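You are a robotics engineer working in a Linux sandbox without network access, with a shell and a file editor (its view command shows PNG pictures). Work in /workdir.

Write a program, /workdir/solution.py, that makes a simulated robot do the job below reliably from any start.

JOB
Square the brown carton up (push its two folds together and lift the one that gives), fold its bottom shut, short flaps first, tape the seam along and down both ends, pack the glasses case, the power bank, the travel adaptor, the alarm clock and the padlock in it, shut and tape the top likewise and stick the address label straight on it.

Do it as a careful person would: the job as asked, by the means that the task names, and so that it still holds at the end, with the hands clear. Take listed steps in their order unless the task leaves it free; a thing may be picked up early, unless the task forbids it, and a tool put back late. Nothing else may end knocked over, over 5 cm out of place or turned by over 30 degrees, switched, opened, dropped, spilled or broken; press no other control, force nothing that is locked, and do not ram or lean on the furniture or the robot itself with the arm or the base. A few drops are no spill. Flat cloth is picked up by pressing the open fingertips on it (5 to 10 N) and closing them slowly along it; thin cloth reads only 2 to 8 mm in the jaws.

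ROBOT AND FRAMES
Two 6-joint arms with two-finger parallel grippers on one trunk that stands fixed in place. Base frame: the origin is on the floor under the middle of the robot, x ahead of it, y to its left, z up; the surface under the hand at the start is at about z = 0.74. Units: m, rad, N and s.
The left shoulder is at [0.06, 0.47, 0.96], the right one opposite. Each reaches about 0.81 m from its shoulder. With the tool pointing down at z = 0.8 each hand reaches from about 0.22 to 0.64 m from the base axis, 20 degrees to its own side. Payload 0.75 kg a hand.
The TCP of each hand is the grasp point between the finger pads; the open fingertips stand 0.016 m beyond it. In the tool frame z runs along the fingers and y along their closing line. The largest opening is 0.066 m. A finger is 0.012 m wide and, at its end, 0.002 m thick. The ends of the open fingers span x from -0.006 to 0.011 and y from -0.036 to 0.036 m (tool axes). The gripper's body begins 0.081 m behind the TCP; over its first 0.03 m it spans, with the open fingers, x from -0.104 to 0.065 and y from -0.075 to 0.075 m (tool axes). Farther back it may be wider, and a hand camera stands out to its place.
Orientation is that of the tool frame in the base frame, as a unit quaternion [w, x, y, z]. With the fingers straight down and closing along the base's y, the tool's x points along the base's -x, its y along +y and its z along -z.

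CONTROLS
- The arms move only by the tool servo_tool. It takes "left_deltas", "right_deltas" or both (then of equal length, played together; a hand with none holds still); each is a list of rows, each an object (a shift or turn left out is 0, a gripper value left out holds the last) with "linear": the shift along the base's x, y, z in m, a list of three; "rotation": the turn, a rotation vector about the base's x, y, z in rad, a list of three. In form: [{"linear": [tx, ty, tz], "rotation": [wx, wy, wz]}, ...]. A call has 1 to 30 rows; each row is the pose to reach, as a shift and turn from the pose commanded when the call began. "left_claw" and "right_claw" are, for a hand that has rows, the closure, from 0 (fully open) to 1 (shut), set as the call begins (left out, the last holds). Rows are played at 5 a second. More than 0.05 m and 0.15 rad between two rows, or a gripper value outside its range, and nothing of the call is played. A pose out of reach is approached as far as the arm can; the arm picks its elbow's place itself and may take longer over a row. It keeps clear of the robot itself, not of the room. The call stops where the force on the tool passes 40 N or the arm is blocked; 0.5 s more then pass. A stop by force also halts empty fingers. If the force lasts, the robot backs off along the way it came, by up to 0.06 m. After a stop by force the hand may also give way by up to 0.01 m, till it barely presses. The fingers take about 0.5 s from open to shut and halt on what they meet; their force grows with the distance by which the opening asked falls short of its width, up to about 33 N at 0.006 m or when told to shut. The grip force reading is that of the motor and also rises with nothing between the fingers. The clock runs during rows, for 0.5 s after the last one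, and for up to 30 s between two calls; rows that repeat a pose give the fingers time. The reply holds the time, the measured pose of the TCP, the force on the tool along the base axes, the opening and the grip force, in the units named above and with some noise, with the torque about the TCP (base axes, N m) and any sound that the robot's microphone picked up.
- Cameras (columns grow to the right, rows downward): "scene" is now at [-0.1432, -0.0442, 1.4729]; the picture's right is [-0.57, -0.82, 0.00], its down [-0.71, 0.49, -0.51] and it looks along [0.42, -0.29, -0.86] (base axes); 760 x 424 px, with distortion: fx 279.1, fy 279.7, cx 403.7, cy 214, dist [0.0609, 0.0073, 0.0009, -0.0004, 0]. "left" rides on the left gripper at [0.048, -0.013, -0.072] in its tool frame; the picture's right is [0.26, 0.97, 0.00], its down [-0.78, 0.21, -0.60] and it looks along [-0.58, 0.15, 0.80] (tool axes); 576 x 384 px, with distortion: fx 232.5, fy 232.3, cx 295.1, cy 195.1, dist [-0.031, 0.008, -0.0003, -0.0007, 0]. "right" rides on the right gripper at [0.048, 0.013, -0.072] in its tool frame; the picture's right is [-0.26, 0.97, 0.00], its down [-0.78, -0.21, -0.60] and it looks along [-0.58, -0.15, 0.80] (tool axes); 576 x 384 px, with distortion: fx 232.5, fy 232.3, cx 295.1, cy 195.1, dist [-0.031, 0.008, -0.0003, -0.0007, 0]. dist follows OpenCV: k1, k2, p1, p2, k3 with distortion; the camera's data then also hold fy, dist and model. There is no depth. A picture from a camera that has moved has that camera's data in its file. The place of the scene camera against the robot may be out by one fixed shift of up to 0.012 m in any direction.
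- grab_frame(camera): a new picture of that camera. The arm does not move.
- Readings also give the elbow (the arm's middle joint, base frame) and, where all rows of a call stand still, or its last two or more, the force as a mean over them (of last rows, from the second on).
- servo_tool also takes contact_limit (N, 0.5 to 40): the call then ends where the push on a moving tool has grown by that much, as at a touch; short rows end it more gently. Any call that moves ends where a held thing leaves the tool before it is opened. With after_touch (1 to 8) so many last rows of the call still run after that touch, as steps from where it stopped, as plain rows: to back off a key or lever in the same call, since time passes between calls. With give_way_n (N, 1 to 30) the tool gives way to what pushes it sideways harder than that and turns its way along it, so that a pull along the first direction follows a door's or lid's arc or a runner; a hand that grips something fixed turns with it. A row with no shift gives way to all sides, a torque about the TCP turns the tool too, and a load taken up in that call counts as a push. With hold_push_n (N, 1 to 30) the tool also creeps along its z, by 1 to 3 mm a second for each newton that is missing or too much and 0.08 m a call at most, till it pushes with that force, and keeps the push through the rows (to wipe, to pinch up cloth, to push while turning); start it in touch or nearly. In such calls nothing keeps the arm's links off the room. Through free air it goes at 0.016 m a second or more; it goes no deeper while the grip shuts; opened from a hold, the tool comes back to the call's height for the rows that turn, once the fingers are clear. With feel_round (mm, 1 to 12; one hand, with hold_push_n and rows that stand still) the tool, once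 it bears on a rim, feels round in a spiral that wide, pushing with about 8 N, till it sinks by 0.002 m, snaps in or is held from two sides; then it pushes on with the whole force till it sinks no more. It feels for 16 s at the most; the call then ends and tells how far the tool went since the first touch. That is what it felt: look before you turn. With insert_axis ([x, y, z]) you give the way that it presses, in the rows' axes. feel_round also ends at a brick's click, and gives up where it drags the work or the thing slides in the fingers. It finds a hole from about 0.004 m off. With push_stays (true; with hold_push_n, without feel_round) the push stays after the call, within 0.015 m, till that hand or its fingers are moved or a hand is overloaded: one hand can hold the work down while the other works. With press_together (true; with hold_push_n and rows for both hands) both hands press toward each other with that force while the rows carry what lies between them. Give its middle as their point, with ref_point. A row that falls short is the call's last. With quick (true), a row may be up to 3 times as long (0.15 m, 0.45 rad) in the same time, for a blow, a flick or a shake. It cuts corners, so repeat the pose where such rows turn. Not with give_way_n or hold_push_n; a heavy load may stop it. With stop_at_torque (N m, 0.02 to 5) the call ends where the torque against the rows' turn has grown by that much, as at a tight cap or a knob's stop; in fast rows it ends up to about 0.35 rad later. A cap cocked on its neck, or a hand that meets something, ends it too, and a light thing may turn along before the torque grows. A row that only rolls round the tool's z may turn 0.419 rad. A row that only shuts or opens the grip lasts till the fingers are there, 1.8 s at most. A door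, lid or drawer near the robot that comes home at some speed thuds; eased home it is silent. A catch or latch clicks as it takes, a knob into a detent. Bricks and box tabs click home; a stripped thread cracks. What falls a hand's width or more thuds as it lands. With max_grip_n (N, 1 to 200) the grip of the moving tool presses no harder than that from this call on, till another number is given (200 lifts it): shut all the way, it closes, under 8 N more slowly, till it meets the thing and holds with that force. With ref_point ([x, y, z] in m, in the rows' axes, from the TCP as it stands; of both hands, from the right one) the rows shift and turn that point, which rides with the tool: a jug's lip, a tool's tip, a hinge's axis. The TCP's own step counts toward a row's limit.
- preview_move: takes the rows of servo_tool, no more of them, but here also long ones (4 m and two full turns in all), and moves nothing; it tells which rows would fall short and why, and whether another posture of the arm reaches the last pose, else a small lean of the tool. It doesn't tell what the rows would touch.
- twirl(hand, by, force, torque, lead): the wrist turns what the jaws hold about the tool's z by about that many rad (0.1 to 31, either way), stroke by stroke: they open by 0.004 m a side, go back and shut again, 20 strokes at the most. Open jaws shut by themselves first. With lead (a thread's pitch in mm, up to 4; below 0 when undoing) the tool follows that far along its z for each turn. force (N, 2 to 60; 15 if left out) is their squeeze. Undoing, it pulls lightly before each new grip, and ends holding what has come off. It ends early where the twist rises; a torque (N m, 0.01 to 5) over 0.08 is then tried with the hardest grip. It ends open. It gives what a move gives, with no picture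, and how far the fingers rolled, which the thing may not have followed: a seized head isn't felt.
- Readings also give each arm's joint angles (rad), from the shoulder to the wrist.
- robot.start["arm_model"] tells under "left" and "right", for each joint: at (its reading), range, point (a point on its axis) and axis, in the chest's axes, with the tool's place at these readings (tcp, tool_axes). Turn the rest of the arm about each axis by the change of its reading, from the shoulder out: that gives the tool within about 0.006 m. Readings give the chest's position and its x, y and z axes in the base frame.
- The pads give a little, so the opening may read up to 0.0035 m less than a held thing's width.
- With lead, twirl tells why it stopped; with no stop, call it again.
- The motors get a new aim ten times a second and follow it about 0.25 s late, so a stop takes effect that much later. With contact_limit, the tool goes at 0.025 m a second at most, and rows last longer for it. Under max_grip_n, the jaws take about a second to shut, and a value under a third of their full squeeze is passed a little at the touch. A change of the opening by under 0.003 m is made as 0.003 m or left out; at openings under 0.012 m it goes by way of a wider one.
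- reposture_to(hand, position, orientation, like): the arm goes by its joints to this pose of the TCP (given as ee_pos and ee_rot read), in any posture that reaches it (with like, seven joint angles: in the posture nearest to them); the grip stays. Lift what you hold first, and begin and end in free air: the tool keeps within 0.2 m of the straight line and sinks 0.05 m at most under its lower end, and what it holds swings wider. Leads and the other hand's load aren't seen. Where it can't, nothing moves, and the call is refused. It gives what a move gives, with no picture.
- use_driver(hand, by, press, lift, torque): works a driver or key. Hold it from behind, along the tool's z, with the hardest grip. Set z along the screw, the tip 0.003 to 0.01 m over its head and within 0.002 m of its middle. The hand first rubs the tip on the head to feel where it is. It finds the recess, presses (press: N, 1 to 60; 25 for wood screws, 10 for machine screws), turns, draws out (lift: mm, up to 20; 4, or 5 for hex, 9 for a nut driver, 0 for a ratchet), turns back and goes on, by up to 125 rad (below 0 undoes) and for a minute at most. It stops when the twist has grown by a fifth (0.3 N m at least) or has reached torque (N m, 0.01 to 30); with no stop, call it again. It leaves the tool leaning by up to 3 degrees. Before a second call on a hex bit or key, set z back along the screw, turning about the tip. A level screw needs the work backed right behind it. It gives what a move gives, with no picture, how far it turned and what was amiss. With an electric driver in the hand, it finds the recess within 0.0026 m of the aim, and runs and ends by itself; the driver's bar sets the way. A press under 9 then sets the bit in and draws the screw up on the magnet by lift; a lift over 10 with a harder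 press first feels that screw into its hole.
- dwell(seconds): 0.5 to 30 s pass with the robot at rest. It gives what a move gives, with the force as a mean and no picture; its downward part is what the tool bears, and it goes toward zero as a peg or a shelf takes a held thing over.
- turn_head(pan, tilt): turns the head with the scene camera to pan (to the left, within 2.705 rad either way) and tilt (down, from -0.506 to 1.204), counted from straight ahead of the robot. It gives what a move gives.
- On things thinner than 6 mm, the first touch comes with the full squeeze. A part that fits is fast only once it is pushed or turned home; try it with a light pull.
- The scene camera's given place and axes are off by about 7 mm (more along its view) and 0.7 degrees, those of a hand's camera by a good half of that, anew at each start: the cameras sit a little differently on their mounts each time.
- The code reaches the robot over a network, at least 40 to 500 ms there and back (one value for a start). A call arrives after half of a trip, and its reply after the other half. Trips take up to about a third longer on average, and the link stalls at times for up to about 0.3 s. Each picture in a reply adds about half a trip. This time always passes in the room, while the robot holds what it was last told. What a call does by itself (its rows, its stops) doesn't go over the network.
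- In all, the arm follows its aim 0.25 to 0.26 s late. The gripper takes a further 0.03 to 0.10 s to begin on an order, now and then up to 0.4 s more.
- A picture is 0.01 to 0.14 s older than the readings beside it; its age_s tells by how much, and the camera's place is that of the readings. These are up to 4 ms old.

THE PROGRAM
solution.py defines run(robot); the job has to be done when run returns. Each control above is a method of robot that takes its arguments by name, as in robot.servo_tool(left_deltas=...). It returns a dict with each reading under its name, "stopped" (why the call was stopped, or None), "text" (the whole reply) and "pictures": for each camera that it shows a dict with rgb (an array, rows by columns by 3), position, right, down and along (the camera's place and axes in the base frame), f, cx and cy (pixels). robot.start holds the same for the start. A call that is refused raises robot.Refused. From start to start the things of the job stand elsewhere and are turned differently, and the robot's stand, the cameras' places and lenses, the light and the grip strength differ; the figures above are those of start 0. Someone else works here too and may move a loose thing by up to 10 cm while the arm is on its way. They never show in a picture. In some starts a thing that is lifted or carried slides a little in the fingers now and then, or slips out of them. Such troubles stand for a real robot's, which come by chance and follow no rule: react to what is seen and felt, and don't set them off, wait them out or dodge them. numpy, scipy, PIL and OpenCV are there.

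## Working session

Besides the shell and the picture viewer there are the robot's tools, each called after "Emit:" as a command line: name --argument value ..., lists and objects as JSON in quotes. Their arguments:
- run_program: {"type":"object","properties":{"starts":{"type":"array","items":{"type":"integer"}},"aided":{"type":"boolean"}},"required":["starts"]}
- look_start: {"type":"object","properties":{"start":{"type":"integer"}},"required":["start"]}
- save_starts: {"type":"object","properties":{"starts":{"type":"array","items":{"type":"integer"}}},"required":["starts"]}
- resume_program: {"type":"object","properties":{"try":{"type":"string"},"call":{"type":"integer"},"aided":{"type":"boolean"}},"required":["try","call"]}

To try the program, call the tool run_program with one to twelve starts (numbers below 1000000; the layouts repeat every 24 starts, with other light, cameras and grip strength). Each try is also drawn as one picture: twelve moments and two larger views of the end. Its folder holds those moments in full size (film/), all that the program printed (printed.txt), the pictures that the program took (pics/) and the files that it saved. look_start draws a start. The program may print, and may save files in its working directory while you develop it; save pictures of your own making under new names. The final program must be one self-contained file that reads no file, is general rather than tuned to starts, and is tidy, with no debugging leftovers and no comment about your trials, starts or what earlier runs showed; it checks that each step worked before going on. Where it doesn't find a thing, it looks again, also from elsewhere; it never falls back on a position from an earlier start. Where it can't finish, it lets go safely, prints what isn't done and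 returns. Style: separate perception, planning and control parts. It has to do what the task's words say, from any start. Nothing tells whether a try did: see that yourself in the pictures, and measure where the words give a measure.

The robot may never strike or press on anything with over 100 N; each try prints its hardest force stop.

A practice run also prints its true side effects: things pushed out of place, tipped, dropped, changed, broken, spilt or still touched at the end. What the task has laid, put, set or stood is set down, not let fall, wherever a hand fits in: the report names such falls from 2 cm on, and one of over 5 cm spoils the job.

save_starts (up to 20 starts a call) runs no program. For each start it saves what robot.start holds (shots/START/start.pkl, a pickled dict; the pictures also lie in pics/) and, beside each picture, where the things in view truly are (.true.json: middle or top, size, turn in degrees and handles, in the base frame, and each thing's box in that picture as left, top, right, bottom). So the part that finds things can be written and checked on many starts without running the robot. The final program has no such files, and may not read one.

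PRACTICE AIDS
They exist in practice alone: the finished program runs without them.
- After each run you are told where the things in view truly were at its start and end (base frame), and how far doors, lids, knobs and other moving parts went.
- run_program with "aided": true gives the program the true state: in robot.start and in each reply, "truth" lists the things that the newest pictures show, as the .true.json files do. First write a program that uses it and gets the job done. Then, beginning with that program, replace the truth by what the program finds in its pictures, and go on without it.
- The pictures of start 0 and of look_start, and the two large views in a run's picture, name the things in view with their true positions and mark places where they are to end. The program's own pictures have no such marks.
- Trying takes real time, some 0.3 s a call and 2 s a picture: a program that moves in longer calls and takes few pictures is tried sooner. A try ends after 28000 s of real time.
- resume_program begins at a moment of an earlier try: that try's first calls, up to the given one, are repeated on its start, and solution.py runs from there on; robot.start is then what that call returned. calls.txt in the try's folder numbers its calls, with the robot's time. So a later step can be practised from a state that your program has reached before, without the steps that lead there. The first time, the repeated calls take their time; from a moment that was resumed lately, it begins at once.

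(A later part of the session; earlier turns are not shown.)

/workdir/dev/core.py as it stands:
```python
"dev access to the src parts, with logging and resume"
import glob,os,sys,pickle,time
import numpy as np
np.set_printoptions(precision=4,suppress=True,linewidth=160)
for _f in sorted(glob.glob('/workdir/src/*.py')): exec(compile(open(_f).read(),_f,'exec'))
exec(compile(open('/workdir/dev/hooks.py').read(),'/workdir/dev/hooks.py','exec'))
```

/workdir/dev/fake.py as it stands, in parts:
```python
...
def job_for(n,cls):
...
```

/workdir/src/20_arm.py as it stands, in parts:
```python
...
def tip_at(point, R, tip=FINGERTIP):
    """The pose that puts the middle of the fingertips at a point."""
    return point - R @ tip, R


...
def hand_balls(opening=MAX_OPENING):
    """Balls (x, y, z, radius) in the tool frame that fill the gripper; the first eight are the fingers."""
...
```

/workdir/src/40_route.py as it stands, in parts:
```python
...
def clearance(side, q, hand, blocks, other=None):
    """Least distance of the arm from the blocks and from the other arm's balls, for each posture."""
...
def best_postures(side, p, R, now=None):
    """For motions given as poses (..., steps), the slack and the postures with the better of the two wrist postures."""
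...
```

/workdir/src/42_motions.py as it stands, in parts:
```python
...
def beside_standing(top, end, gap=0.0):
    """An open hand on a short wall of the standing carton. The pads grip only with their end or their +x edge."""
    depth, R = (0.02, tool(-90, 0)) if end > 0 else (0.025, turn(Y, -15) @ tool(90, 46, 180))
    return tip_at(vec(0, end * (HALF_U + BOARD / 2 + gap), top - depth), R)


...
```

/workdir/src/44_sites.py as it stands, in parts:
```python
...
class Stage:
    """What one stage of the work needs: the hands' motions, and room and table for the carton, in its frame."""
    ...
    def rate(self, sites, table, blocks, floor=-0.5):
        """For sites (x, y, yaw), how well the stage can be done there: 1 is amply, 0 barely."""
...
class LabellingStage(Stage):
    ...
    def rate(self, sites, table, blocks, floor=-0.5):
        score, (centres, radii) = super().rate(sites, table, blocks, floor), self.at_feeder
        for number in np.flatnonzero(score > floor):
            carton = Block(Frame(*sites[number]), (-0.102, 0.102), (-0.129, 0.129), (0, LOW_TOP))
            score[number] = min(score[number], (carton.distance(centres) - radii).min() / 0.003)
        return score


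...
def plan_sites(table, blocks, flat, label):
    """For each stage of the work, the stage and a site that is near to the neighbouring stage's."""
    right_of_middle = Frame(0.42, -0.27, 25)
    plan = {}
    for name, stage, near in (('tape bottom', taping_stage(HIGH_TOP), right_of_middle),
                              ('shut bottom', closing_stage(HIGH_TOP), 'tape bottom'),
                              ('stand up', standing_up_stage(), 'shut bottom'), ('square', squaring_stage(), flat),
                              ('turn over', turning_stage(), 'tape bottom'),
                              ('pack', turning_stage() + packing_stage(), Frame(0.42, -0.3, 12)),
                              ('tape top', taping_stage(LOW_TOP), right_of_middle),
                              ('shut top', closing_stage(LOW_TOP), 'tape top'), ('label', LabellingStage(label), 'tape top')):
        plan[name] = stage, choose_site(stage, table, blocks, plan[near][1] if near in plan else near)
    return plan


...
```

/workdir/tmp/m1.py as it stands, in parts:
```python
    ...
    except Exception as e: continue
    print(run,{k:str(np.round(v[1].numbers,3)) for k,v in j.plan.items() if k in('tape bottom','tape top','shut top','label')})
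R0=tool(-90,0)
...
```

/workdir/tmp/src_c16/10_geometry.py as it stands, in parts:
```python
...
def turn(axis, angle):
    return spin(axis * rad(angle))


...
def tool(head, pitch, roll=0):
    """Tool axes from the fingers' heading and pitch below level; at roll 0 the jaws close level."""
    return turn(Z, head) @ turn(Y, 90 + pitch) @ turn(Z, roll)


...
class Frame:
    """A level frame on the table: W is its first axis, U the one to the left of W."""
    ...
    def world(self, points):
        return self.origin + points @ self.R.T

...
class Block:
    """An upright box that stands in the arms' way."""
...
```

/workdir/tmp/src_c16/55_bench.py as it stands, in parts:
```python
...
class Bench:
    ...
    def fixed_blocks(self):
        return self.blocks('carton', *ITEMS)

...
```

```bash
cd /workdir && cat src/55_bench.py; cat src/42_motions.py
```

```text
# ======================================================================== what is known of the bench

class Bench:
    """Keeps track of the table and the things on it from pictures, and tells the rig what is in its way."""

    def __init__(self, rig):
        self.rig = rig
        self.tints = {}                # how each camera renders the table top
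        self.table = None
        self.overview = None           # the scene camera's latest picture
        self.places = {}               # the frames of the carton, the gun, the label and the items on the table

    def look(self, camera='scene'):
        view = self.rig.look(camera)
        if camera not in self.tints:
            self.tints[camera] = table_colour([view])
        view.table_colour = self.tints[camera]
        if camera == 'scene':
            self.overview = view
        return view

    def note(self, name, frame, solids=None):
        """Record where a thing is; None if it has left the table. The carton's size comes from its solids."""
        if name == 'carton':
            corners = frame.local(np.concatenate(solids))
            blocks = {name: Block(frame, *np.c_[corners.min(0), corners.max(0)])}
        else:
            shape = {'gun': gun_blocks, 'label': lambda f: {'feeder': feeder_block(f)}}
            blocks = shape.get(name, lambda f: {name: item_block(name, f)})(frame or BASE)
        self.places[name] = frame
        self.rig.blocks.update(blocks)
        if frame is None:
            for key in blocks:
                del self.rig.blocks[key]

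    def blocks(self, *without):
        return ROBOT_BODY + [block for name, block in self.rig.blocks.items() if name not in ('table', *without)]

    def fixed_blocks(self):
        return self.blocks('carton', *ITEMS)

    def loose_blocks(self, without):
        return [block for name, block in self.rig.blocks.items() if name in ITEMS and name != without]

    def area(self, near=None, reach=0.14):
        """The part of the table that is searched: all in front of the card, or what lies round a frame."""
        whole = vec(self.table[0] + 0.005, 0.78, self.table[2] + 0.01, self.table[3] - 0.005)
        if near is None:
            return whole
        return np.clip(vec(near.x - reach, near.x + reach, near.y - reach, near.y + reach), whole[[0, 0, 2, 2]], whole[[1, 1, 3, 3]])

    def find(self, name, view, near=None):
        if name == 'carton':
            return find_flat_carton(view, self.table)
        if name == 'gun':
            return find_gun(view, self.area(near, 0.3))
        if name == 'label':
            return find_label(view, LABEL_Z, self.area(near, 0.2))
        cover = [block for key, block in self.rig.blocks.items() if key in ('feeder', 'card') and view.side is None]
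        return find_item(view, name, self.area(near, 0.11 + ITEMS[name].length / 2), cover)

    def refind(self, name, view):
        """Look for a thing, first round its last place. That was seen from closer by, so it stands if it is near."""
        last = self.places[name]
        frame = self.find(name, view, last) or self.find(name, view)
        return last if frame and last and name in ITEMS and frame.gap(last)[0] < 0.025 else frame

    def in_view(self, *blocks):
        """Which of SPOTS the scene camera sees, past the robot, the feeder, the carton and these blocks."""
        view, blocks = self.overview, [self.rig.blocks['feeder'], self.rig.blocks['carton'], *blocks]
        points = SPOTS * (1, 1, 0) + (TABLE_Z + 0.015) * Z + 0.025 * np.array([X, -X, Y, -Y])[:, None]
        return (in_sight(view.position, points, blocks) & ~view.shows(is_dark, points)).all(0)

    def survey(self, view):
        """Note everything in a picture of the bench as it is set out; gives the names of what it does not show."""
        for name in ('carton', 'gun', 'label', *ITEMS):
            frame = self.find(name, view)
            if frame:
                self.note(name, frame, lying_carton(frame, 2))
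            if frame and name == 'label':
                self.rig.blocks['card'] = find_card(view, self.table, frame) or self.rig.blocks['card']
        return [name for name in ('carton', 'gun', 'label', *ITEMS) if name not in self.places]

    def calibrate(self, scene, hands):
        """Correct the arms and cameras by these pictures; whether the result agrees with them."""
        for side, views in hands.items():
            self.tints[side] = table_colour(views)
            for view in views:
                view.table_colour = self.tints[side]
        things = {name: (self.places[name], item_solid(name)[None], ITEM_LOOKS[name][0], is_dark) for name in ITEMS}
        things['label'] = self.places['label'], label_solid(LABEL_Z)[None], either(is_white, is_green), is_purple
        things['carton'] = self.places['carton'], np.array(lying_carton(BASE, 2)), is_board, is_dark
        calibration = Calibration(scene, hands, self.table, things)
        if calibration.solve() < 0.65:
            return False
        self.table, self.rig.scene_error = calibration.values['table'], calibration.values['scene']
        for side in hands:
            self.rig.arms[side].recalibrate(calibration.values[side, 'offsets'], calibration.values[side, 'mount'])
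        return True

    def fit_carton(self, shape, guesses, spread):
        """Fit shape(frame, *rest) from each guess (x, y, yaw, *rest), note the best fit and give its rest."""
        def solids(values):
            return shape(Frame(*values[:3]), *values[3:])

        def best_of(starts):
            fits = [fit([view], solids, start, spread, is_board, (16, 10, 6, 3, 2)) for start in starts]
            return max(fits, key=lambda result: coverage(view, solids(result[0])) + 200 * result[1])

        view = self.look()
        values, share = best_of(guesses)
        if share < 0.5:
            likeliest = sorted(guesses, key=lambda guess: -coverage(view, solids(guess)))[:4]
            values, share = best_of([values] + [slid_onto_board(view, solids, guess) for guess in likeliest])
        if share < 0.25:
            raise Trouble('the carton is not to be made out')
        self.note('carton', Frame(*values[:3]), solids(values))
        return values[3:]


# ======================================================================== planning: the hands' poses
#
# These poses are given in the carton's frame: x (W) points away from the robot, y (U) to the left along the seam.
# `end` is +1 for the left short side and -1 for the right; `side` is +1 for the far long side and -1 for the near.

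END_OF = {'left': 1, 'right': -1}

# the tube's shear, the push that brings its folds together, and the push down on the fold that rises
SQUARING = ((2, 18, 0), (8, 18, 0), (14, 15, 1), (25, 10, 1.5), (45, 6, 2), (60, 6, 4), (75, 6, 7), (90, 4, 4),
            (105, 5, 6), (116, 3, 7))
# the carton's turn about U and the height of its middle, to stand it up and to turn it over
STANDING_UP = ((0, 0.86), (25, 0.905), (50, 0.925), (75, 0.912), (90, 0.897), (90, 0.883))
TURNING_OVER = ((0, 0.897), (20, 0.928), (45, 0.938), (70, 0.932), (100, 0.905), (130, 0.888), (155, 0.865),
                (180, 0.83), (180, 0.805), (180, 0.785))
# The roller's u and height over the top, the gun's tilt, and its push along U and up: at the places where the tape is
# pressed on, one after the other, and on the ways through the air that lead to the first place of each face.
TAPE_PLACES = np.array([(-0.1405, -0.03, 50, 5, 0), (-0.1405, -0.005, 47, 5, 0.5)]
                       + [(u, 0.012, np.interp(u, (-0.115, -0.09, 0.02, 0.06, 0.115), (3, -6, -12, -18, -34)), 1.2, -4.5)
                          for u in np.clip(np.linspace(-0.118, 0.118, 12), -0.115, 0.115)]
                       + [(0.1405, -0.006, -63, -6.5, 0), (0.1405, -0.025, -63, -6.5, 0)])
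TAPE_LEADS = {0: ((-0.16, 0.035, 35, 0, 0), (-0.16, -0.03, 50, 0, 0), (-0.146, -0.03, 50, 0, 0)),
              2: ((-0.145, 0, 40, 0, 1), (-0.141, 0.021, 25, 0, 0), (-0.116, 0.021, 6, 0.5, 0)),
              14: ((0.124, 0.02, -45, 0, 0), (0.148, 0.017, -58, 0, 0), (0.148, -0.006, -63, 0, 0))}
# each item's lane (far or near) and u in the carton, the end that the hand's camera faces, and the hand's tilt
PLACES = {'glasses case': (-1, -0.043, -1, 0), 'power bank': (1, -0.068, -1, 8), 'travel adaptor': (1, 0.012, 1, 0),
          'alarm clock': (-1, 0.066, 1, 9), 'padlock': (1, 0.066, 1, 9)}
# the fingertips' place along the label, their height and their pitch as they lay it down, far end first
LAYING = ((-0.03, 0.125, 18), (-0.025, 0.08, 18), (-0.032, 0.055, 24), (-0.041, 0.03, 32), (-0.053, 0.006, 42))
LABEL_SPOT = Frame(-0.047, 0.012, -90)         # on the near flap, along the seam
GUN_GRIP = vec(-0.037, -0.017, -0.007)         # where the TCP lies in the gun's frame
GUN_LEAN, GUN_DROOP = 44, 50                   # the hand's lean toward the handle as it takes the gun, and once it hangs


def on_flat_carton(side, u, frame):
    """An open hand pressed on the flat carton; the farther off that lies, the more it leans toward its shoulder."""
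    point = vec(-0.015, u, 0.751)
    reach = frame.world(point) - SHOULDER[side]
    return tip_at(point, tool(heading(reach) - frame.yaw, np.interp(norm(reach[:2]), (0.3, 0.45, 0.7), (85, 70, 42))))


def at_low_fold(back=0.0):
    """The left fingertips on the table against the flat carton's left fold."""
    return tip_at(vec(-0.015, 0.1255 + back, TABLE_Z + 0.002), tool(-68, 51, -90))


LEFT_ASIDE = shifted(at_low_fold(0.08), 0.02 * Z)


def at_rising_fold(shear, back=0.0):
    """The right fingers overhanging the fold that rises."""
    point = vec(-0.015, -0.1215 - 0.1965 * cos(shear) - back, 0.737 + 0.1965 * sin(shear))
    return tip_at(point, tool(90, np.interp(shear, (20, 70, 90, 130), (85, 120, 112, 95))), vec(-0.006, 0, 0.016))


def raising_fold(shear):
    """Past square the left hand's rail holds the wall back, so that the tube's foot slides to the right."""
    return at_rising_fold(shear, 0.12 * np.tan(rad(max(shear - 88, 0))))


def beside_lying(shear, end, gap=0.0):
    """An open hand on a short wall of the lying tube; the right one comes from above unless its wall overhangs."""
    pose = beside_standing(0.885, end, gap) if shear > 85 else standing_up(0, 0.84, end, gap)
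    return shifted(pose, -0.125 / np.tan(rad(shear)) * Y)


def standing_up(angle, z, end, gap=0.0):
    """An open hand on a short wall of the tube, which has been turned up by an angle."""
    T = turn(Y, angle)
    return tip_at(z * Z + T @ vec(0, end * (HALF_U + gap), 0.025), T @ tool(-90 * end, 0, 90 * (end > 0)))


def turning_over(angle, z, end, gap=0.0):
    """An open hand on a short wall; it comes from above before the turn and after it."""
    pitch = np.interp(angle, (0, 45, 120, 180), (-22, 0, 0, 25))
    return tip_at(vec(0, end * (HALF_U + BOARD / 2 + gap), z), turn(Y, 180 - angle) @ tool(-90 * end, pitch))


def beside_standing(top, end, gap=0.0):
    """An open hand on a short wall of the standing carton. The pads grip only with their end or their +x edge."""
    depth, R = (0.02, tool(-90, 0)) if end > 0 else (0.025, turn(Y, -15) @ tool(90, 46, 180))
    return tip_at(vec(0, end * (HALF_U + BOARD / 2 + gap), top - depth), R)


def flap_axes(outward, angle):
    """The directions along a flap that is folded in by an angle, and out of its outer face."""
    return cos(angle) * Z - sin(angle) * outward, cos(angle) * outward + sin(angle) * Z


def on_short_flap(end, angle, top, gap=0.0):
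    along, out = flap_axes(end * Y, angle)
    point = vec(0, end * HALF_U, top - 1.5 * BOARD) + 0.06 * along + (0.005 + gap) * out
    return tip_at(point, tool(-90 * end, np.interp(angle, (100, 125), (29 if end > 0 else 42, 53))))


def fork(top, height, u=0.0):
    """The open right hand over the gap between the short flaps, with a fingertip for each."""
    return tip_at(vec(-0.005, u, top - BOARD + height), tool(0, 76))


def on_long_flap(side, angle, top, radius, u, gap):
    along, out = flap_axes(side * X, angle)
    return vec(side * HALF_W, u, top - BOARD / 2) + radius * along + gap * out


def pinching(side, angle, top, u=0.103):
    """The left hand's hold on a long flap's left corner."""
    return tip_at(on_long_flap(side, angle, top, 0.08, u, 0), turn(Y, -side * angle) @ tool(-90, 12))


def pressing_near_flap(angle, top, gap=0.0):
    return tip_at(on_long_flap(-1, angle, top, 0.06, -0.02, 0.005 + gap), tool(0, 60))


def straddling(angle, top, gap=0.0):
    """The open left hand's far finger on the far flap; at 90 degrees it has a finger on each side of the seam."""
    point = on_long_flap(1, angle, top, np.interp(angle, (40, 90), (0.075, 0.066)), 0.052, 0.005 + gap)
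    return tip_at(point - 0.0335 * X, tool(-90, 20))


def anchoring(top, gap=0.0):
    """The left hand on the far left corner, out of the gun's way."""
    return tip_at(vec(0.088, 0.112, top + 0.002 + gap), tool(-116, 18))


def holding_way(top, angle=37):
    """All that the left hand does while the seam is taped, from beside the far flap at this angle on."""
    return [shifted(straddling(angle, top, 0.025), 0.06 * Y + 0.02 * Z), straddling(angle, top, 0.025), straddling(angle, top),
            straddling(90, top), anchoring(top, 0.02), anchoring(top)]


def grasping(yaw, pitch, lean, offset, back=0.0):
    """A hold on an item, in the item's frame; the jaws close across its length if yaw is 0 or 180."""
    R = turn(Z, yaw) @ turn(X, lean) @ tool(0, pitch)
    point, _ = tip_at((TABLE_Z + 0.003 + 0.02 * abs(sin(lean))) * Z, R, vec(0.0037, 0, 0.016 * sin(pitch)))
    return point * (0, 0, 1) - (0.0037 * R[:, 0]) * (1, 1, 0) + offset * X - back * R[:, 2], R


def behind_item(name, way, head, pitch, gap):
    """The shut fingers near the table, a gap from the side of an item that is to be pushed this way in its frame."""
    block = item_block(name, BASE)
    point = block.centre * (1, 1, 0) - way * (abs(way @ block.half) + gap) + (TABLE_Z + 0.007) * Z
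    return tip_at(point, tool(head, pitch))


def stowing(name):
    """The right hand's way from over the open carton down to an item's place; it leans to keep off the flaps."""
    lane, u, end, tilt = PLACES[name]
    R = turn(Y, -15 * lane) @ turn(X, tilt * end) @ tool(-90 * end, 90)
    entry = vec(0.024 * lane, end * (0.02 + 0.09 * sin(tilt)), FLOOR)
    point = vec(0.046 * lane, u, FLOOR + 0.028 + ITEMS[name].length / 4 * sin(tilt)) - 0.0037 * R[:, 0]
    return [(entry + 0.245 * Z, R), (entry + 0.08 * Z, R), (point + 0.045 * Z, R), (point, R)]


def gun_in_hand(lean):
    """The hand's axes in the gun's frame."""
    return tool(0, 90 - lean, 180)


def at_gun(lean=GUN_LEAN, back=0.0):
    """The hold on the gun that lies on the table, in its frame."""
    R = gun_in_hand(lean)
    return GUN_GRIP + GUN_Z * Z + back * unit(1.5 * Z - R[:, 2]), R


def taping(u, height, tilt, top, lean=GUN_DROOP):
    """The pose that puts the gun's roller over the seam's line."""
    ahead = sin(tilt) * Y - cos(tilt) * Z
    gun = np.column_stack([ahead, np.cross(-X, ahead), -X])
    return vec(0, u, top + height) + gun @ (GUN_GRIP - ROLLER), gun @ gun_in_hand(lean)


def taping_way(top):
    return [taping(*step[:3], top) for number, place in enumerate(TAPE_PLACES) for step in (*TAPE_LEADS.get(number, ()), place)]


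def tape_lead(number):
    """The steps that bring the roller from high over the seam to a place where a strip begins."""
    u, _, tilt, _, _ = TAPE_PLACES[number]
    face = max(first for first in TAPE_LEADS if first <= number)
    over = np.clip(u, -0.11, 0.11), 0.05, np.clip(tilt, -30, 15), 0, 0
    return [over, *([(u, 0.021, tilt, 0, 0)] if face == 2 else TAPE_LEADS[face])]


def tape_cut(number):
    """The steps that tip the blade into the tape and draw the gun away, after the last place of a strip."""
    u, height, tilt, _, _ = TAPE_PLACES[number]
    out, tilt = (0.175 * np.sign(u) if height < 0 else u), np.clip(tilt, -30, 35)
    return [(out, height + 0.02 * (height > 0), tilt, 0, 0), (out, 0.06, tilt, 0, 0), (np.clip(u, -0.1, 0), 0.1, 0, 0, 0)]


def on_label(skew, w, z, pitch, back=0.0):
    """The left hand's pinch on the label's near end, in the label's frame, with the fingers askew by an angle."""
    R = turn(Y, pitch) @ tool(skew, 0, -90)
    return tip_at(vec(w + 0.006 * sin(skew), -0.04 * sin(skew), z) - back * turn(Z, skew) @ X, R)


def peeling(skew):
    """The way to the label's end that stands over the feeder, and up with it."""
    return [on_label(skew, -0.047, LABEL_Z + z, 18, back) for z, back in ((0.03, 0.045), (0.003, 0.035), (0, 0), (0.13, 0))]


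def laying(skew):
    return LABEL_SPOT.poses(on_label(skew, w, LOW_TOP + z, pitch) for w, z, pitch in LAYING)


def leaving_label(skew):
    return [shifted(laying(skew)[-1], vec(0, back, up)) for back, up in ((0.03, 0), (0.045, 0.003), (0.07, 0.03))]


def dabbing(point, gap=0.0):
    """The shut right fingers on a point of the shut top."""
    return tip_at(vec(*point[:2], LOW_TOP + 0.002 + gap), tool(15, 62))


def label_balls(skew):
    """A ball that fills the label as it hangs from the pinch, in the tool frame."""
    p, R = on_label(skew, 0, 0, 18)
    return np.r_[(vec(0.04, 0, -0.045) - p) @ R, 0.055][None]


def gun_balls():
    """Balls that fill the held gun, in the tool frame."""
    balls = np.array([(0.04, 0.011, 0, 0.053), (0.105, -0.03, 0, 0.028), (0.135, -0.04, 0, 0.02), (-0.02, -0.017, 0, 0.022),
                      (-0.06, -0.017, 0, 0.02), (-0.1, -0.017, 0, 0.02), (-0.135, -0.017, 0, 0.02)])
    return np.c_[(balls[:, :3] - GUN_GRIP) @ gun_in_hand(GUN_DROOP), balls[:, 3]]
```

```bash
cd /workdir && cat src/66_taping.py src/70_labelling.py; cat tmp/r1.py
```

```text
# ======================================================================== the job: taping an end

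HAND_OVER = 9                                      # the place of the seam at which the left hand makes way for the gun
Line = namedtuple('Line', 'frame top')             # the seam, placed as the hand with the gun has to aim for it


class Taping(Shutting):
    """Tapes the seam while the left hand holds the flaps down."""

    def __init__(self, robot):
        super().__init__(robot)
        self.gun_home = None           # where the gun was taken from, until it is seen to lie there again

    def take_gun(self):
        rig, bench, arm = self.rig, self.bench, self.rig.right
        frame = bench.find('gun', bench.look())
        if frame is None:
            raise Trouble('the tape gun is not to be seen')
        bench.note('gun', frame)
        rig.travel('right', frame.pose(at_gun(back=0.08)), [frame.pose(at_gun())], claw=0)
        rig.move(0.08, right=frame.pose(at_gun(back=0.06)))
        seen = bench.find('gun', bench.look('right'), frame)
        if seen is None or frame.gap(seen)[0] > 0.02 or frame.gap(seen)[1] > 10:
            raise Trouble('the tape gun is not where it was')
        grasp = seen.pose(at_gun())
        rig.move(0.05, right=[seen.pose(at_gun(back=0.03)), grasp])
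        rig.grip('right', 1, 6, max_grip_n=200)
        if not 0.014 < arm.opening < 0.028:
            raise Trouble('the fingers missed the tape gun')
        hand = gun_in_hand(GUN_DROOP)
        arm.load, arm.held = (GUN_MASS, (GUN_CENTRE - GUN_GRIP) @ hand), gun_balls()
        arm.push_point = (ROLLER - GUN_GRIP) @ hand
        self.gun_home = self.gun_home or seen
        arm.taken = 'gun', self.gun_home, self.gun_home.pose(at_gun(GUN_DROOP))
        bench.note('gun', None)
        rig.move(0.06, right=shifted(grasp, 0.06 * Z))

    def swing_gun(self, goal):
        """Turn the gun round where a slip would let it fall only a little way, and onto its right side."""
        for posture in plan_swing(self.rig.right.posture, goal, self.rig.gap('right')):
            self.rig.travel('right', posture, margin=0.015)

    def set_down(self, side, name, frame, grasp):
        if name == 'gun':
            self.swing_gun(grasp)
        super().set_down(side, name, frame, grasp)

    def return_gun(self):
        """See that the gun lies where it was taken from; after a slip, take it there."""
        for _ in range(3):
            self.relocate('gun')
            distance, angle = self.bench.places['gun'].gap(self.gun_home)
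            if distance < 0.03 and angle < 18:
                self.gun_home = None
                return
            self.take_gun()
            self.set_down('right', *self.rig.right.taken)
        raise Trouble('the tape gun does not get back to its place')

    def sight(self, top):
        """Rest the roller on the near flap and see how it stands to the seam."""
        rig, arm, beside = self.rig, self.rig.right, self.carton.moved(w=-0.04)
        above = beside.pose(taping(-0.1, 0.05, 15, top))
        self.swing_gun(above)
        rig.travel('right', above, self.carton.poses(taping_way(top)), margin=0.015)
        arm.push = -3.5 * Z
        rig.move(0.03, right=beside.pose(taping(-0.1, 0.01, 15, top)))
        view, (p, R) = self.bench.look(), arm.pose
        felt = p + R @ arm.push_point
        seam = find_seam(view, self.carton, top) or self.carton
        roller = find_roller(view, felt, R @ gun_in_hand(GUN_DROOP).T)
        arm.push = ZERO
        rig.move(0.06, right=beside.pose(taping(-0.1, 0.04, 15, top)))
        if roller is None:
            raise Trouble('the roller is not to be made out')
        self.bench.note('carton', seam, standing_carton(seam, top, SHUT))
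        error = felt - view.on_level(view.project(roller), top + ROLLER_RADIUS)[0]
        return Line(Frame(*(seam.origin + error)[:2], seam.yaw), top + error[2])

    def roll(self, line, steps):
        """Take the roller through steps; the left hand pushes the other way, so that the carton stays."""
        rig = self.rig
        for u, height, tilt, along, up in steps:
            rig.right.push, rig.left.push = along * line.frame.U + up * Z, rig.left.push * Z - 0.7 * along * line.frame.U
            rig.move(0.03 if along or up else 0.05, 0.4, right=line.frame.pose(taping(u, height, tilt, line.top)), left=rig.left.aim)

    def stick(self, line, place, tries):
        """Press the tape on at a place, if need be harder and a little aside; gives the line on which it took, or None."""
        for aside, harder in ((0, 1), (0, 1.35), (0.007, 1.3), (-0.007, 1.3), (0.013, 1.3), (-0.013, 1.3))[:tries]:
            trial = Line(line.frame.moved(w=aside), line.top)
            if aside:
                self.roll(trial, [place * (1, 1, 1, -0.3, -0.3)])
            self.roll(trial, [place * (1, 1, 1, harder, harder)])
            if self.rig.heard('rip'):
                return trial
        return None

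    def anchor(self, top):
        """Hold the carton with the left hand on its far left corner, out of the gun's way."""
        self.rig.move(0.06, claws={'left': 0.8}, left=self.carton.poses([anchoring(top, 0.02), anchoring(top)]))
        self.rig.press(3, left=-12 * Z)

    def lay_strip(self, line, top, numbers):
        """Lay one strip of tape over these places of the seam, and cut it off."""
        rig, taken = self.rig, []
        rig.sounds.clear()
        for number in numbers:
            if number == HAND_OVER and len(numbers) == len(SEAM):
                if not any(taken[2:]):
                    raise Trouble('the tape does not take')
                rig.press(left=ZERO)
                rig.move(0.06, left=shifted(rig.left.aim, 0.025 * Z + 0.02 * self.carton.U))
                self.anchor(top)
            self.roll(line, TAPE_LEADS.get(number, ()) if taken else tape_lead(number))
            taken_along = number in (1, len(SEAM) - 1) and taken and taken[-1]
            taken.append(self.stick(line, TAPE_PLACES[number], 2 if taken_along else 4 if sum(map(bool, taken)) > 3 else 6))
            line = taken[-1] or line
        self.roll(line, tape_cut(numbers[-1]))

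    def find_bare(self, top):
        """The places of the shut carton's seam that have no tape; the right hand looks at the wall on its side."""
        frame, scene = self.carton, self.bench.look()
        hand = self.look_closer('right', frame.at(0, -HALF_U, top - 0.02), -frame.U, (0.18, 0.3))
        return [number for number in range(len(SEAM)) if not shows_tape(hand if number < 2 else scene, frame, top, number)]

    def tape_shut(self, top, stage):
        """Hold the flaps shut and tape them, then go over whatever the pictures show bare."""
        rig = self.rig
        for passes_left in reversed(range(4)):
            self.withdraw()
            near, _, far, _ = self.find_standing(top, FOLDED, SHUT)
            sprung = min(near, far) < 75
            bare = range(len(SEAM)) if sprung else self.find_bare(top)
            if not bare:
                return
            if not passes_left:
                raise Trouble('the seam stays partly bare')
            if sprung:
                self.hold_shut(top, stage)
            else:
                self.bring(stage, top, SHUT)
                rig.travel('left', self.carton.pose(shifted(anchoring(top, 0.04), 0.04 * Y)), [self.carton.pose(anchoring(top))])
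                self.anchor(top)
            self.take_gun()
            line = self.sight(top)
            for strip in np.split(bare, 1 + np.flatnonzero(np.diff(bare) > 1)):
                self.lay_strip(line, top, strip)
            rig.press(left=ZERO)
            rig.move(0.06, left=shifted(rig.left.aim, 0.04 * Z + 0.06 * self.carton.U))
            self.set_down('right', *rig.right.taken)


# ======================================================================== the job: the label

class Labelling(Packing):
    """Peels the label off its feeder and sticks it on the shut top."""

    def find_stuck_label(self):
        """The label's frame on the carton's top, or None."""
        self.withdraw()
        self.find_standing(LOW_TOP, SHUT)
        label = find_label(self.bench.look(), LOW_TOP, self.bench.area(self.carton, 0.17))
        return label if label and self.rig.blocks['carton'].distance(label.at(0, 0, LOW_TOP)) < 0.01 else None

    def peel(self, skew):
        rig = self.rig
        self.relocate('label')
        above, before, pinch, lifted = way = self.bench.places['label'].poses(peeling(skew))
        rig.travel('left', above, way[1:], claw=0.5, margin=0.012)
        rig.move(0.04, left=[before, pinch])
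        rig.grip('left', 1, 6, max_grip_n=200)
        rig.move(0.05, left=lifted)
        if shows_label(self.bench.look('left'), self.bench.places['label']):
            raise Trouble('the label stays on its feeder')
        rig.left.held = label_balls(skew)

    def lay(self, skew):
        """Lay the label down, far end first. The right hand pins it while the left comes off its glue."""
        rig, frame = self.rig, self.carton
        way, pin = frame.poses(laying(skew)), LABEL_SPOT.at(0.015, 0, 0)
        rig.travel('left', way[0], way[1:] + frame.poses(leaving_label(skew)), margin=0.015)
        rig.left.empty()
        rig.move(0.03, left=way[1:])
        rig.travel('right', frame.pose(dabbing(pin, 0.04)), [frame.pose(dabbing(pin))], claw=1, margin=0.012)
        rig.move(0.04, right=frame.pose(dabbing(pin)))
        rig.press(2, right=-10 * Z)
        rig.grip('left', 0.88, 5)
        rig.move(0.02, left=frame.poses(leaving_label(skew)))
        rig.right.push = ZERO
        rig.move(0.05, right=frame.pose(dabbing(pin, 0.04)))

    def dab(self, label):
        """Press the label on, spot by spot."""
        rig, frame = self.rig, self.carton
        points = [frame.local(label.at(w, u, 0)) for u in (-0.025, 0.025) for w in np.sign(u) * np.linspace(-0.056, 0.056, 7)]
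        rig.travel('right', frame.pose(dabbing(points[0], 0.04)), [frame.pose(dabbing(point)) for point in points], claw=1)
        for point in points:
            rig.move(0.06, right=frame.poses([dabbing(point, 0.015), dabbing(point)]))
            rig.press(2, right=-8 * Z)
            rig.right.push = ZERO
            rig.move(0.06, right=frame.pose(dabbing(point, 0.015)))

    def stick_label(self):
        if self.find_stuck_label() is None:
            self.bring('label', LOW_TOP, SHUT)
            self.peel(self.plan['label'][0].skew)
            self.lay(self.plan['label'][0].skew)
        self.dab(self.find_stuck_label() or Frame(*self.carton.world(LABEL_SPOT.origin)[:2], self.carton.yaw + LABEL_SPOT.yaw))
        label = self.find_stuck_label()
        if label is None:
            raise Trouble('the label is not on the carton')
        if abs(wrap(label.yaw - self.carton.yaw, 90)) > 8:
            raise Trouble('the label sits askew')


"offline rehearsal of the whole job"
import sys; sys.path.insert(0,'/workdir/dev')
from fake import *
def fs(s,top,*e):
    fl=s.fl if top==s.top else OPEN; s.top,s.fl=top,fl
    s.bench.note('carton',s.carton,standing_carton(s.carton,top,fl if len(e)>1 else e[0])); return fl if len(e)>1 else e[0]
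def after(name,f):
    g=getattr(Labelling,name)
    def h(s,*a,**k): r=g(s,*a,**k); f(s); return r
    setattr(Labelling,name,h)
Labelling.find_standing=fs
after('fold_far_flap',lambda s:setattr(s,'fl',(0,78,42,78))); after('fold_near_flap',lambda s:setattr(s,'fl',FOLDED)); after('hold_shut',lambda s:setattr(s,'fl',SHUT))
Labelling.find_flat=lambda s:s.withdraw()
def fl(s,shears=None,slides=(0,)):
    s.bench.note('carton',s.carton.moved(u=slides[0]),lying_carton(s.carton.moved(u=slides[0]),shears[-1] if shears else s.shear)); return shears[-1] if shears else s.shear
Labelling.find_lying=fl; after('overbend',lambda s:(setattr(s,'shear',100),s.bench.note('carton',s.carton.moved(u=-0.025),lying_carton(s.carton.moved(u=-0.025),100))))
def ft(s):
    s.withdraw()
    if s.stands: s.bench.note('carton',s.carton,standing_carton(s.carton,HIGH_TOP))
    return 100,s.stands
Labelling.find_tube=ft; after('tumble',lambda s:setattr(s,'stands',True))
Labelling.find_turned=lambda s:(s.withdraw(),s.turned.pop(0))[1]
Rig.heard=lambda s,w:1
core.find_seam=lambda v,f,t:f; core.find_roller=lambda v,r,a:r; core.shows_tape=lambda *a:True
class V:
    def project(s,p): return p
    def on_level(s,p,z): return p[None]
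Bench.look=lambda s,c='scene':V()
Rig.look=lambda s,c:View(FR.start['pictures'][c],type('A',(),dict(side=c,reading=np.delete(FR.start[c+'_joint angles'],2)))) 
Labelling.find_stuck_label=lambda s:(s.withdraw(),None if s.bench.places['label'] else Frame(*s.carton.world(LABEL_SPOT.origin)[:2],s.carton.yaw-90))[1]
_f=Bench.find
def f2(s,name,v,near=None):
    if name=='gun': F.width=0.02
    return None if name=='label' and s.rig.left.opening<0.03 else _f(s,name,v,near)
Bench.find=f2
after('lay',lambda s:s.bench.places.update(label=None))
_pe=Labelling.peel
def pe(s,k): F.width=0; _pe(s,k)
Labelling.peel=pe
Labelling.attempt=lambda s,step,*a,**k:step(*a)
_pd=core._pp
def pd(name,f,*a):
    r=_pd(name,f,*a); print('PUSH',name[:4],'ease %.1f'%(a[-1]-0.4),r and (r[0],(r[1][2][0]-r[1][1][0]).round(2)),end=' ')
    if r:
        d=r[1][2][0]-r[1][1][0]; L=min((0.04,0.07,0.11),key=lambda x:abs(x+0.022-norm(d))); F.j.bench.note(name,Frame(*(f.origin+L*unit(d))[:2],f.yaw))
    return r
core.plan_push=pd
core.shows_label=lambda *a:False
_ps=core.plan_swing
def ps(now,goal,gap):
    r=_ps(now,goal,gap); print('' if len(r) else 'NOSW ',end=''); return r
core.plan_swing=ps
_jf=job_for
def job_for(*a): F.j=_jf(*a); return F.j
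_print=print
core.print=lambda *a,**k:None
for n in map(int,sys.argv[1:]):
    j=job_for(n,Labelling); j.top=j.fl=None; j.shear=2; j.stands=False; j.turned=[0,180]; print('\n==',n,end=' '); t0=time.time()
    low={k:round(float(st.rate(site.numbers[None],j.bench.table,j.bench.fixed_blocks(),-9)[0]),1) for k,(st,site) in j.plan.items()}; print({k:v for k,v in low.items() if v<0.6},end=' ')
    for what,step,*a in job_steps(j)[2:]:
        try: step(*a)
        except Trouble as e: print('\n   !!',what,e,[f'{f.name}:{f.lineno}' for f in traceback.extract_tb(e.__traceback__) if '/src/6' in f.filename or '/src/7' in f.filename][-3:],end=' '); break
        if what=='make room': print('|',end=' ')
    print(f'cpu {time.time()-t0:.0f}',end='',flush=True)
```

```bash
cd /workdir && cat > tmp/m2.py <<'E'
import sys; sys.path.insert(0,'/workdir/dev')
from core import *
np.set_printoptions(precision=2,suppress=True,linewidth=200)
sites=np.array([(0.37,-0.21,42),(0.36,-0.22,46),(0.39,-0.27,22),(0.42,-0.255,30),(0.44,-0.225,14),(0.44,-0.195,22),(0.37,-0.18,10),(0.4,-0.21,30),(0.42,-0.3,12),(0.45,-0.3,12),(0.38,-0.24,6),(0.45,-0.21,34)])
table=vec(0.2,0.9,-1,0.3,0)
for top in (LOW_TOP,HIGH_TOP):
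  print(top)
  for nm,depth,R in [('flat',0.02,tool(-90,0))]+[(f'{a},{p}',0.025,turn(Y,a)@tool(-90,p,180)) for a in (-15,0,15) for p in (25,35,46)]:
    st=Stage([('left',[tip_at(vec(0,HALF_U+BOARD/2+g,top-depth),R) for g in (0.035,0)])],FOOTPRINT,STANDING_FEET)
    out=[]
    for s in sites:
        f=Frame(*s); side,p,ax=st.motions[0]
        room,path=best_postures('left',f.world(p),f.R@ax)
        out.append('%5.2f/%3d'%(room,1000*clearance('left',path,hand_balls(),ROBOT_BODY+[Block(BASE,(0,2),(-2,2),(0,TABLE_Z))]).min()))
    print('%7s'%nm,' '.join(out))
E
python3 tmp/m2.py
```

```text
0.8398
   flat  0.26/-49  0.22/-49  0.20/ 16  0.20/ 12  0.19/ 16  0.27/ 16  0.31/ 16  0.28/ -7  0.06/ 16  0.01/ 16  0.20/ 16  0.24/ 16
 -15,25  0.41/-39  0.35/-65  0.35/ 21  0.34/ 21  0.37/ 21  0.11/ 21  0.42/ 21  0.45/ 10  0.22/ 21  0.17/ 21  0.39/ 21  0.40/ 21
 -15,35  0.44/-46  0.37/-48  0.37/ 33  0.36/ 35  0.41/ 46  0.25/ 46  0.45/ 46  0.49/ 17 -0.38/ 46  0.18/ 46  0.43/ 46  0.43/ 46
 -15,46  0.43/-21  0.36/-21  0.36/ 42  0.34/ 45  0.41/ 54  0.42/ 58  0.00/ 62  0.49/ 30  0.19/ 55  0.03/ 54  0.44/ 56  0.42/ 61
   0,25  0.44/-45  0.40/-70  0.05/ 20  0.16/ 20  0.36/ 20  0.36/ 20  0.51/ 20  0.11/ 20  0.20/ 20  0.14/ 20  0.37/ 20  0.17/ 20
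   0,35  0.48/-46  0.44/-48  0.27/ 46  0.35/ 46  0.39/ 46  0.48/ 46  0.56/ 46  0.25/ 36  0.21/ 46  0.14/ 46  0.40/ 46  0.41/ 46
   0,46  0.49/-20  0.44/-20  0.07/ 58  0.19/ 57  0.38/ 52  0.49/ 55  0.57/ 59  0.38/ 37  0.06/ 53 -0.16/ 52  0.40/ 53  0.32/ 58
  15,25  0.46/-50  0.42/-73  0.34/ 21  0.29/ 21  0.33/ 21  0.43/ 21  0.48/ 21  0.26/ 21  0.17/ 21  0.09/ 21  0.33/ 21  0.25/ 21
  15,35  0.51/-46  0.47/-48  0.36/ 46  0.38/ 46  0.34/ 46  0.46/ 46  0.51/ 46  0.50/ 35  0.15/ 46  0.00/ 46  0.35/ 46  0.45/ 46
  15,46  0.29/-21  0.49/-21  0.34/ 55  0.36/ 56  0.31/ 50  0.45/ 53  0.52/ 55  0.51/ 43 -0.13/ 51 -0.52/ 52  0.32/ 51  0.44/ 55
0.9363
   flat  0.52/ 18  0.47/ 18  0.44/ 59  0.44/ 60  0.44/ 52  0.53/ 56  0.58/ 58  0.55/ 52  0.30/ 52  0.24/ 51  0.45/ 53  0.50/ 60
 -15,25  0.62/ 22  0.56/ 22  0.54/ 64  0.54/ 65  0.58/ 59  0.13/ 65  0.65/ 70  0.68/ 59  0.41/ 55  0.35/ 53  0.60/ 60  0.61/ 66
 -15,35  0.63/ 47  0.55/ 47  0.55/ 65  0.54/ 65  0.60/ 60 -3.13/ 66  0.79/ 72  0.69/ 71  0.35/ 56  0.22/ 53  0.62/ 62  0.62/ 66
 -15,46  0.58/ 71  0.44/ 70  0.32/ 64  0.39/ 64  0.42/ 59  0.18/ 65  0.60/ 73  0.60/ 69  0.10/ 56 -0.08/ 55  0.60/ 62  0.55/ 65
   0,25  0.66/ 21  0.61/ 21  0.18/ 63  0.37/ 64  0.56/ 57  0.60/ 63  0.74/ 68  0.23/ 54  0.39/ 53  0.29/ 51  0.57/ 58  0.35/ 65
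   0,35  0.68/ 47  0.62/ 47  0.21/ 63  0.41/ 64  0.57/ 57  0.68/ 64  0.77/ 70  0.04/ 70  0.26/ 53  0.11/ 52  0.58/ 59  0.47/ 65
   0,46  0.66/ 71  0.59/ 71  0.02/ 61  0.10/ 62  0.45/ 56  0.39/ 63  0.75/ 69  0.14/ 69 -0.05/ 54 -0.41/ 52  0.49/ 58  0.16/ 63
  15,25  0.68/ 22  0.64/ 22  0.55/ 61  0.39/ 62  0.53/ 55  0.65/ 61  0.71/ 65  0.33/ 50  0.35/ 52  0.21/ 51  0.53/ 55  0.30/ 63
  15,35  0.71/ 47  0.67/ 47  0.54/ 60  0.56/ 61  0.52/ 54  0.65/ 62  0.72/ 66  0.46/ 68  0.16/ 51 -0.04/ 51  0.52/ 55  0.23/ 63
  15,46  0.68/ 72  0.66/ 71  0.40/ 58  0.27/ 59  0.34/ 52  0.61/ 59  0.69/ 64  0.40/ 66 -0.30/ 51 -0.52/ 50  0.36/ 53  0.31/ 61
```

```bash
cd /workdir && cat dev/fake.py | head -60; cat > tmp/m3.py <<'E'
import sys; sys.path.insert(0,'/workdir/dev')
from fake import *
core.print=lambda *a,**k:None
def sl(top): return Stage([(side, [beside_standing(top, end, gap) for gap in (0.035, 0)]) for side, end in END_OF.items()],FOOTPRINT,())
for n in map(int,sys.argv[1:]):
    j=job_for(n,Labelling); fx=j.bench.fixed_blocks(); t=j.bench.table
    out=[]
    for k,top in (('shut bottom',HIGH_TOP),('tape bottom',HIGH_TOP),('pack',LOW_TOP),('shut top',LOW_TOP),('tape top',LOW_TOP),('label',LOW_TOP)):
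        st,site=j.plan[k]; s=sl(top); s.feet=st.feet
        out.append('%s %.1f/%.1f'%(np.round(site.numbers,2).tolist(),st.rate(site.numbers[None],t,fx,-9)[0],s.rate(site.numbers[None],t,fx,-9)[0]))
    print(n,'%.3f'%t[0],' '.join(out).replace(', ',',').replace('0.','.'),flush=True)
E
python3 tmp/m3.py 0 1 2 3 4 5 6 7 8 9 10 11 > tmp/o1.txt & python3 tmp/m3.py 12 13 14 15 16 17 18 19 20 21 22 23 > tmp/o2.txt; wait; cat tmp/o1.txt tmp/o2.txt
```

```text
"kinematic rehearsal: perfect robot, perception replaced by the bench's own record"
from core import *
import core,traceback
class FR:
    FAKE=1
    class Refused(Exception): pass
    start=pickle.load(open('/workdir/shots/14/start.pkl','rb'))
class F: t=0; calls=0; log=[]
def call(s,name,**kw):
    F.t+=0.8; F.calls+=1
    for k,h in s.arms.items():
        h.reading=h.posture-h.offsets; h.read_position=forward(k,h.reading)[0]
        if k+'_claw' in kw: h.opening=max(0.066*(1-kw[k+'_claw']),F.width*(kw[k+'_claw']==1 and 'max_grip_n' in kw))
        if k+'_deltas' in kw:
            p=ZERO;Q=np.eye(3); F.t+=0.2*len(kw[k+'_deltas'])/(1+('left_deltas' in kw and 'right_deltas' in kw))
            for d in kw[k+'_deltas']:
                p2=vec(*d['linear']);Q2=spin(vec(*d['rotation']))
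                if norm(p2-p)>0.05 or norm(rotvec_of(Q2@Q.T))>0.15: print('STEP',where(),end=' ')
                p,Q=p2,Q2
    return {'stopped':None,'text':'','pictures':FR.start['pictures']}
def where(): return [f'{f.name}:{f.lineno}' for f in traceback.extract_stack() if '/src/6' in f.filename or '/src/7' in f.filename][-1:]
Rig.call=call; core.save=lambda r:None; F.width=0.04
_play=Rig.play
def play(s,paths,*a,**k):
    for side,p in paths.items():
        sl=slack(np.r_[[s.arms[side].posture],p])
        if sl<-0.02: print(f'SLACK {sl:.2f} {side}',where(),end=' ')
    return _play(s,paths,*a,**k)
Rig.play=play
def find(s,name,view,near=None):
    if name in ITEMS: F.width=ITEMS[name].width
    return s.places[name]
Bench.find=find; Bench.look=lambda s,c='scene':None
def job_for(n,cls):
    L=pickle.load(open('/workdir/tmp/layouts.pk','rb'))[n]; j=cls(FR()); b=j.bench; b.table=L['table']; F.t=F.calls=0
    for k,a in j.rig.arms.items(): a.posture=AWAY.copy(); a.reading=AWAY.copy(); a.settle()
    for k,f in {**L['items'],'gun':L['gun'],'label':L['label']}.items(): b.note(k,f)
    b.note('carton',L['flat'],lying_carton(L['flat'],2)); j.rig.blocks['card']=L['card']
    f=f'/workdir/tmp/plan{n}.pk'
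    if os.path.exists(f) and os.path.getmtime(f)>max(os.path.getmtime(x) for x in glob.glob('/workdir/src/4[24]*')): j.plan=pickle.load(open(f,'rb'))
    else: j.plan=plan_sites(b.table,b.fixed_blocks(),j.carton,b.places['label']); pickle.dump(j.plan,open(f,'wb'))
    return j
_pm=core._plan_move
def pm(name,*a):
    c=_pm(name,*a); print(f'{name.split()[-1][:4]}:'+(f'{c.side[0]}{c.hold[1]}/{c.hold[2]}{"o"*bool(c.hold[3])}>({c.spot.x:.2f},{c.spot.y:.2f})' if c else 'None'),end=' '); return c
core.plan_move=pm
_d=pickle.load(open(glob.glob('/workdir/runs/113_start6/my/*scene.pkl')[0],'rb'))
def in_view(s,*blocks):
    points = SPOTS * (1, 1, 0) + (TABLE_Z + 0.015) * Z + 0.025 * np.array([X, -X, Y, -Y])[:, None]
    v=View(dict(_d['pic'],rgb=np.zeros((424,760,3))))
    return (in_sight(v.position, points, [s.rig.blocks['feeder'], s.rig.blocks['carton'], *blocks])&v.inside(v.project(points))).all(0)
Bench.in_view=in_view
0 0.200 [.41,-.25,26.0] 1.9/3.0 [.42,-.25,3.0] 1.2/2.9 [.4,-.28,1.0] 1.3/.8 [.39,-.21,22.0] 2.0/1.9 [.36,-.21,38.0] 1.0/-3.3 [.36,-.21,6.0] 1.8/1.8
1 0.200 [.4,-.25,3.0] 1.9/2.1 [.42,-.25,3.0] 1.2/1.4 [.38,-.28,1.0] 1.6/.9 [.38,-.22,18.0] 1.6/1.6 [.37,-.21,42.0] 1.4/-3.3 [.4,-.22,26.0] 1.0/1.0
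2 0.300 [.44,-.22,22.0] 1.7/1.7 [.42,-.25,3.0] 1.2/2.1 [.42,-.28,14.0] 1.3/.7 [.43,-.24,18.0] 1.5/1.3 [.39,-.27,22.0] 1.1/1.3 [.42,-.21,1.0] 1.5/1.5
3 0.300 [.43,-.22,18.0] 1.5/1.5 [.42,-.25,3.0] 1.2/2.1 [.42,-.28,14.0] 1.3/.7 [.43,-.24,18.0] 1.5/1.3 [.39,-.27,22.0] 1.1/1.3 [.4,-.22,3.0] -.6/-.6
4 0.250 [.4,-.25,3.0] 1.7/1.7 [.41,-.25,3.0] 1.4/2.8 [.42,-.28,14.0] 1.3/.7 [.39,-.25,14.0] 1.5/1.4 [.39,-.27,22.0] 1.1/1.3 [.37,-.24,1.0] 1.5/1.5
5 0.200 [.41,-.25,26.0] 1.9/3.0 [.42,-.25,3.0] 1.2/2.9 [.42,-.28,14.0] 1.3/.7 [.39,-.25,14.0] 1.5/1.4 [.39,-.27,22.0] 1.1/1.3 [.39,-.24,22.0] 1.0/1.6
6 0.250 [.41,-.25,26.0] 1.9/2.4 [.42,-.25,3.0] 1.2/2.9 [.42,-.28,14.0] 1.3/.7 [.39,-.25,14.0] 1.5/1.4 [.39,-.27,22.0] 1.1/1.3 [.39,-.18,18.0] 2.1/2.1
7 0.300 [.44,-.22,22.0] 1.7/1.7 [.42,-.25,3.0] 1.2/2.1 [.42,-.28,14.0] 1.3/.7 [.43,-.24,18.0] 1.5/1.3 [.39,-.27,22.0] 1.1/1.3 [.44,-.19,26.0] 1.7/1.7
8 0.250 [.41,-.25,26.0] 1.9/2.4 [.42,-.25,3.0] 1.2/2.9 [.42,-.28,14.0] 1.3/.7 [.39,-.21,22.0] 1.7/1.7 [.37,-.21,42.0] 1.4/-3.3 [.37,-.18,1.0] 2.0/2.0
9 0.300 [.44,-.22,22.0] 1.7/1.7 [.42,-.25,3.0] 1.2/2.1 [.42,-.28,14.0] 1.3/.7 [.43,-.24,18.0] 1.5/1.3 [.39,-.27,22.0] 1.1/1.3 [.42,-.21,1.0] 1.5/1.5
10 0.300 [.44,-.22,22.0] 1.7/1.7 [.42,-.25,3.0] 1.2/2.1 [.42,-.28,14.0] 1.3/.7 [.43,-.24,18.0] 1.5/1.3 [.39,-.27,22.0] 1.1/1.3 [.42,-.21,1.0] 1.5/1.5
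11 0.350 [.48,-.15,14.0] 1.8/1.8 [.44,-.24,3.0] .6/.6 [.46,-.21,6.0] 1.5/.9 [.48,-.19,18.0] 1.5/1.4 [.44,-.24,26.0] 1.0/1.4 [.47,-.19,14.0] 1.3/1.3
12 0.300 [.44,-.22,22.0] 1.7/1.7 [.42,-.25,3.0] 1.2/2.1 [.42,-.28,14.0] 1.3/.7 [.43,-.24,18.0] 1.5/1.3 [.39,-.27,22.0] 1.1/1.3 [.38,-.21,26.0] -1.3/-1.3
13 0.250 [.41,-.25,26.0] 1.9/2.4 [.42,-.25,3.0] 1.2/2.9 [.42,-.28,14.0] 1.3/.7 [.39,-.21,22.0] 1.7/1.7 [.37,-.21,42.0] 1.4/-3.3 [.39,-.22,14.0] 1.7/1.7
14 0.300 [.44,-.22,22.0] 1.7/1.7 [.42,-.25,3.0] 1.2/2.1 [.41,-.25,6.0] 1.5/.9 [.43,-.24,18.0] 1.5/1.1 [.39,-.27,22.0] 1.1/1.1 [.42,-.21,1.0] 1.5/1.5
15 0.250 [.41,-.25,26.0] 1.9/2.4 [.42,-.25,3.0] 1.2/2.9 [.42,-.28,14.0] 1.3/.7 [.39,-.21,22.0] 1.7/1.7 [.37,-.21,42.0] 1.4/-3.3 [.37,-.21,6.0] 1.7/1.7
16 0.300 [.44,-.22,22.0] 1.7/1.7 [.42,-.25,3.0] 1.2/2.1 [.42,-.27,1.0] 1.4/.8 [.43,-.24,18.0] 1.5/1.3 [.39,-.27,22.0] 1.1/1.1 [.42,-.21,1.0] 1.5/1.5
17 0.300 [.44,-.22,22.0] 1.7/1.7 [.42,-.25,3.0] 1.2/2.1 [.42,-.28,14.0] 1.3/.7 [.43,-.24,18.0] 1.5/1.3 [.39,-.27,22.0] 1.1/1.3 [.42,-.21,1.0] 1.5/1.5
18 0.300 [.44,-.22,22.0] 1.7/1.7 [.42,-.25,3.0] 1.2/2.1 [.42,-.28,14.0] 1.3/.7 [.43,-.24,18.0] 1.5/1.3 [.39,-.24,42.0] 1.0/-3.3 [.43,-.21,26.0] 1.2/1.2
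19 0.250 [.41,-.25,26.0] 1.9/2.4 [.42,-.25,3.0] 1.2/2.9 [.42,-.28,14.0] 1.3/.7 [.39,-.21,22.0] 1.7/1.7 [.37,-.21,42.0] 1.4/-3.3 [.39,-.22,18.0] 1.7/1.7
20 0.300 [.44,-.22,22.0] 1.7/1.7 [.42,-.25,3.0] 1.2/2.1 [.42,-.28,14.0] 1.3/.7 [.43,-.24,18.0] 1.5/1.3 [.39,-.27,22.0] 1.1/1.3 [.42,-.21,1.0] 1.5/1.5
21 0.250 [.41,-.25,26.0] 1.9/2.4 [.42,-.25,3.0] 1.2/2.9 [.42,-.28,14.0] 1.3/.7 [.39,-.21,22.0] 1.7/1.7 [.37,-.21,42.0] 1.4/-3.3 [.37,-.21,6.0] 1.7/1.7
22 0.250 [.41,-.25,26.0] 1.9/2.4 [.42,-.25,3.0] 1.2/2.9 [.42,-.28,14.0] 1.3/.7 [.39,-.21,22.0] 1.7/1.7 [.37,-.21,42.0] 1.4/-3.3 [.37,-.21,6.0] 1.7/1.7
23 0.250 [.41,-.25,26.0] 1.9/2.4 [.42,-.25,3.0] 1.2/2.9 [.42,-.28,14.0] 1.3/.7 [.39,-.21,22.0] 1.7/1.7 [.37,-.21,42.0] 1.4/-3.3 [.38,-.19,22.0] 1.0/1.3
```

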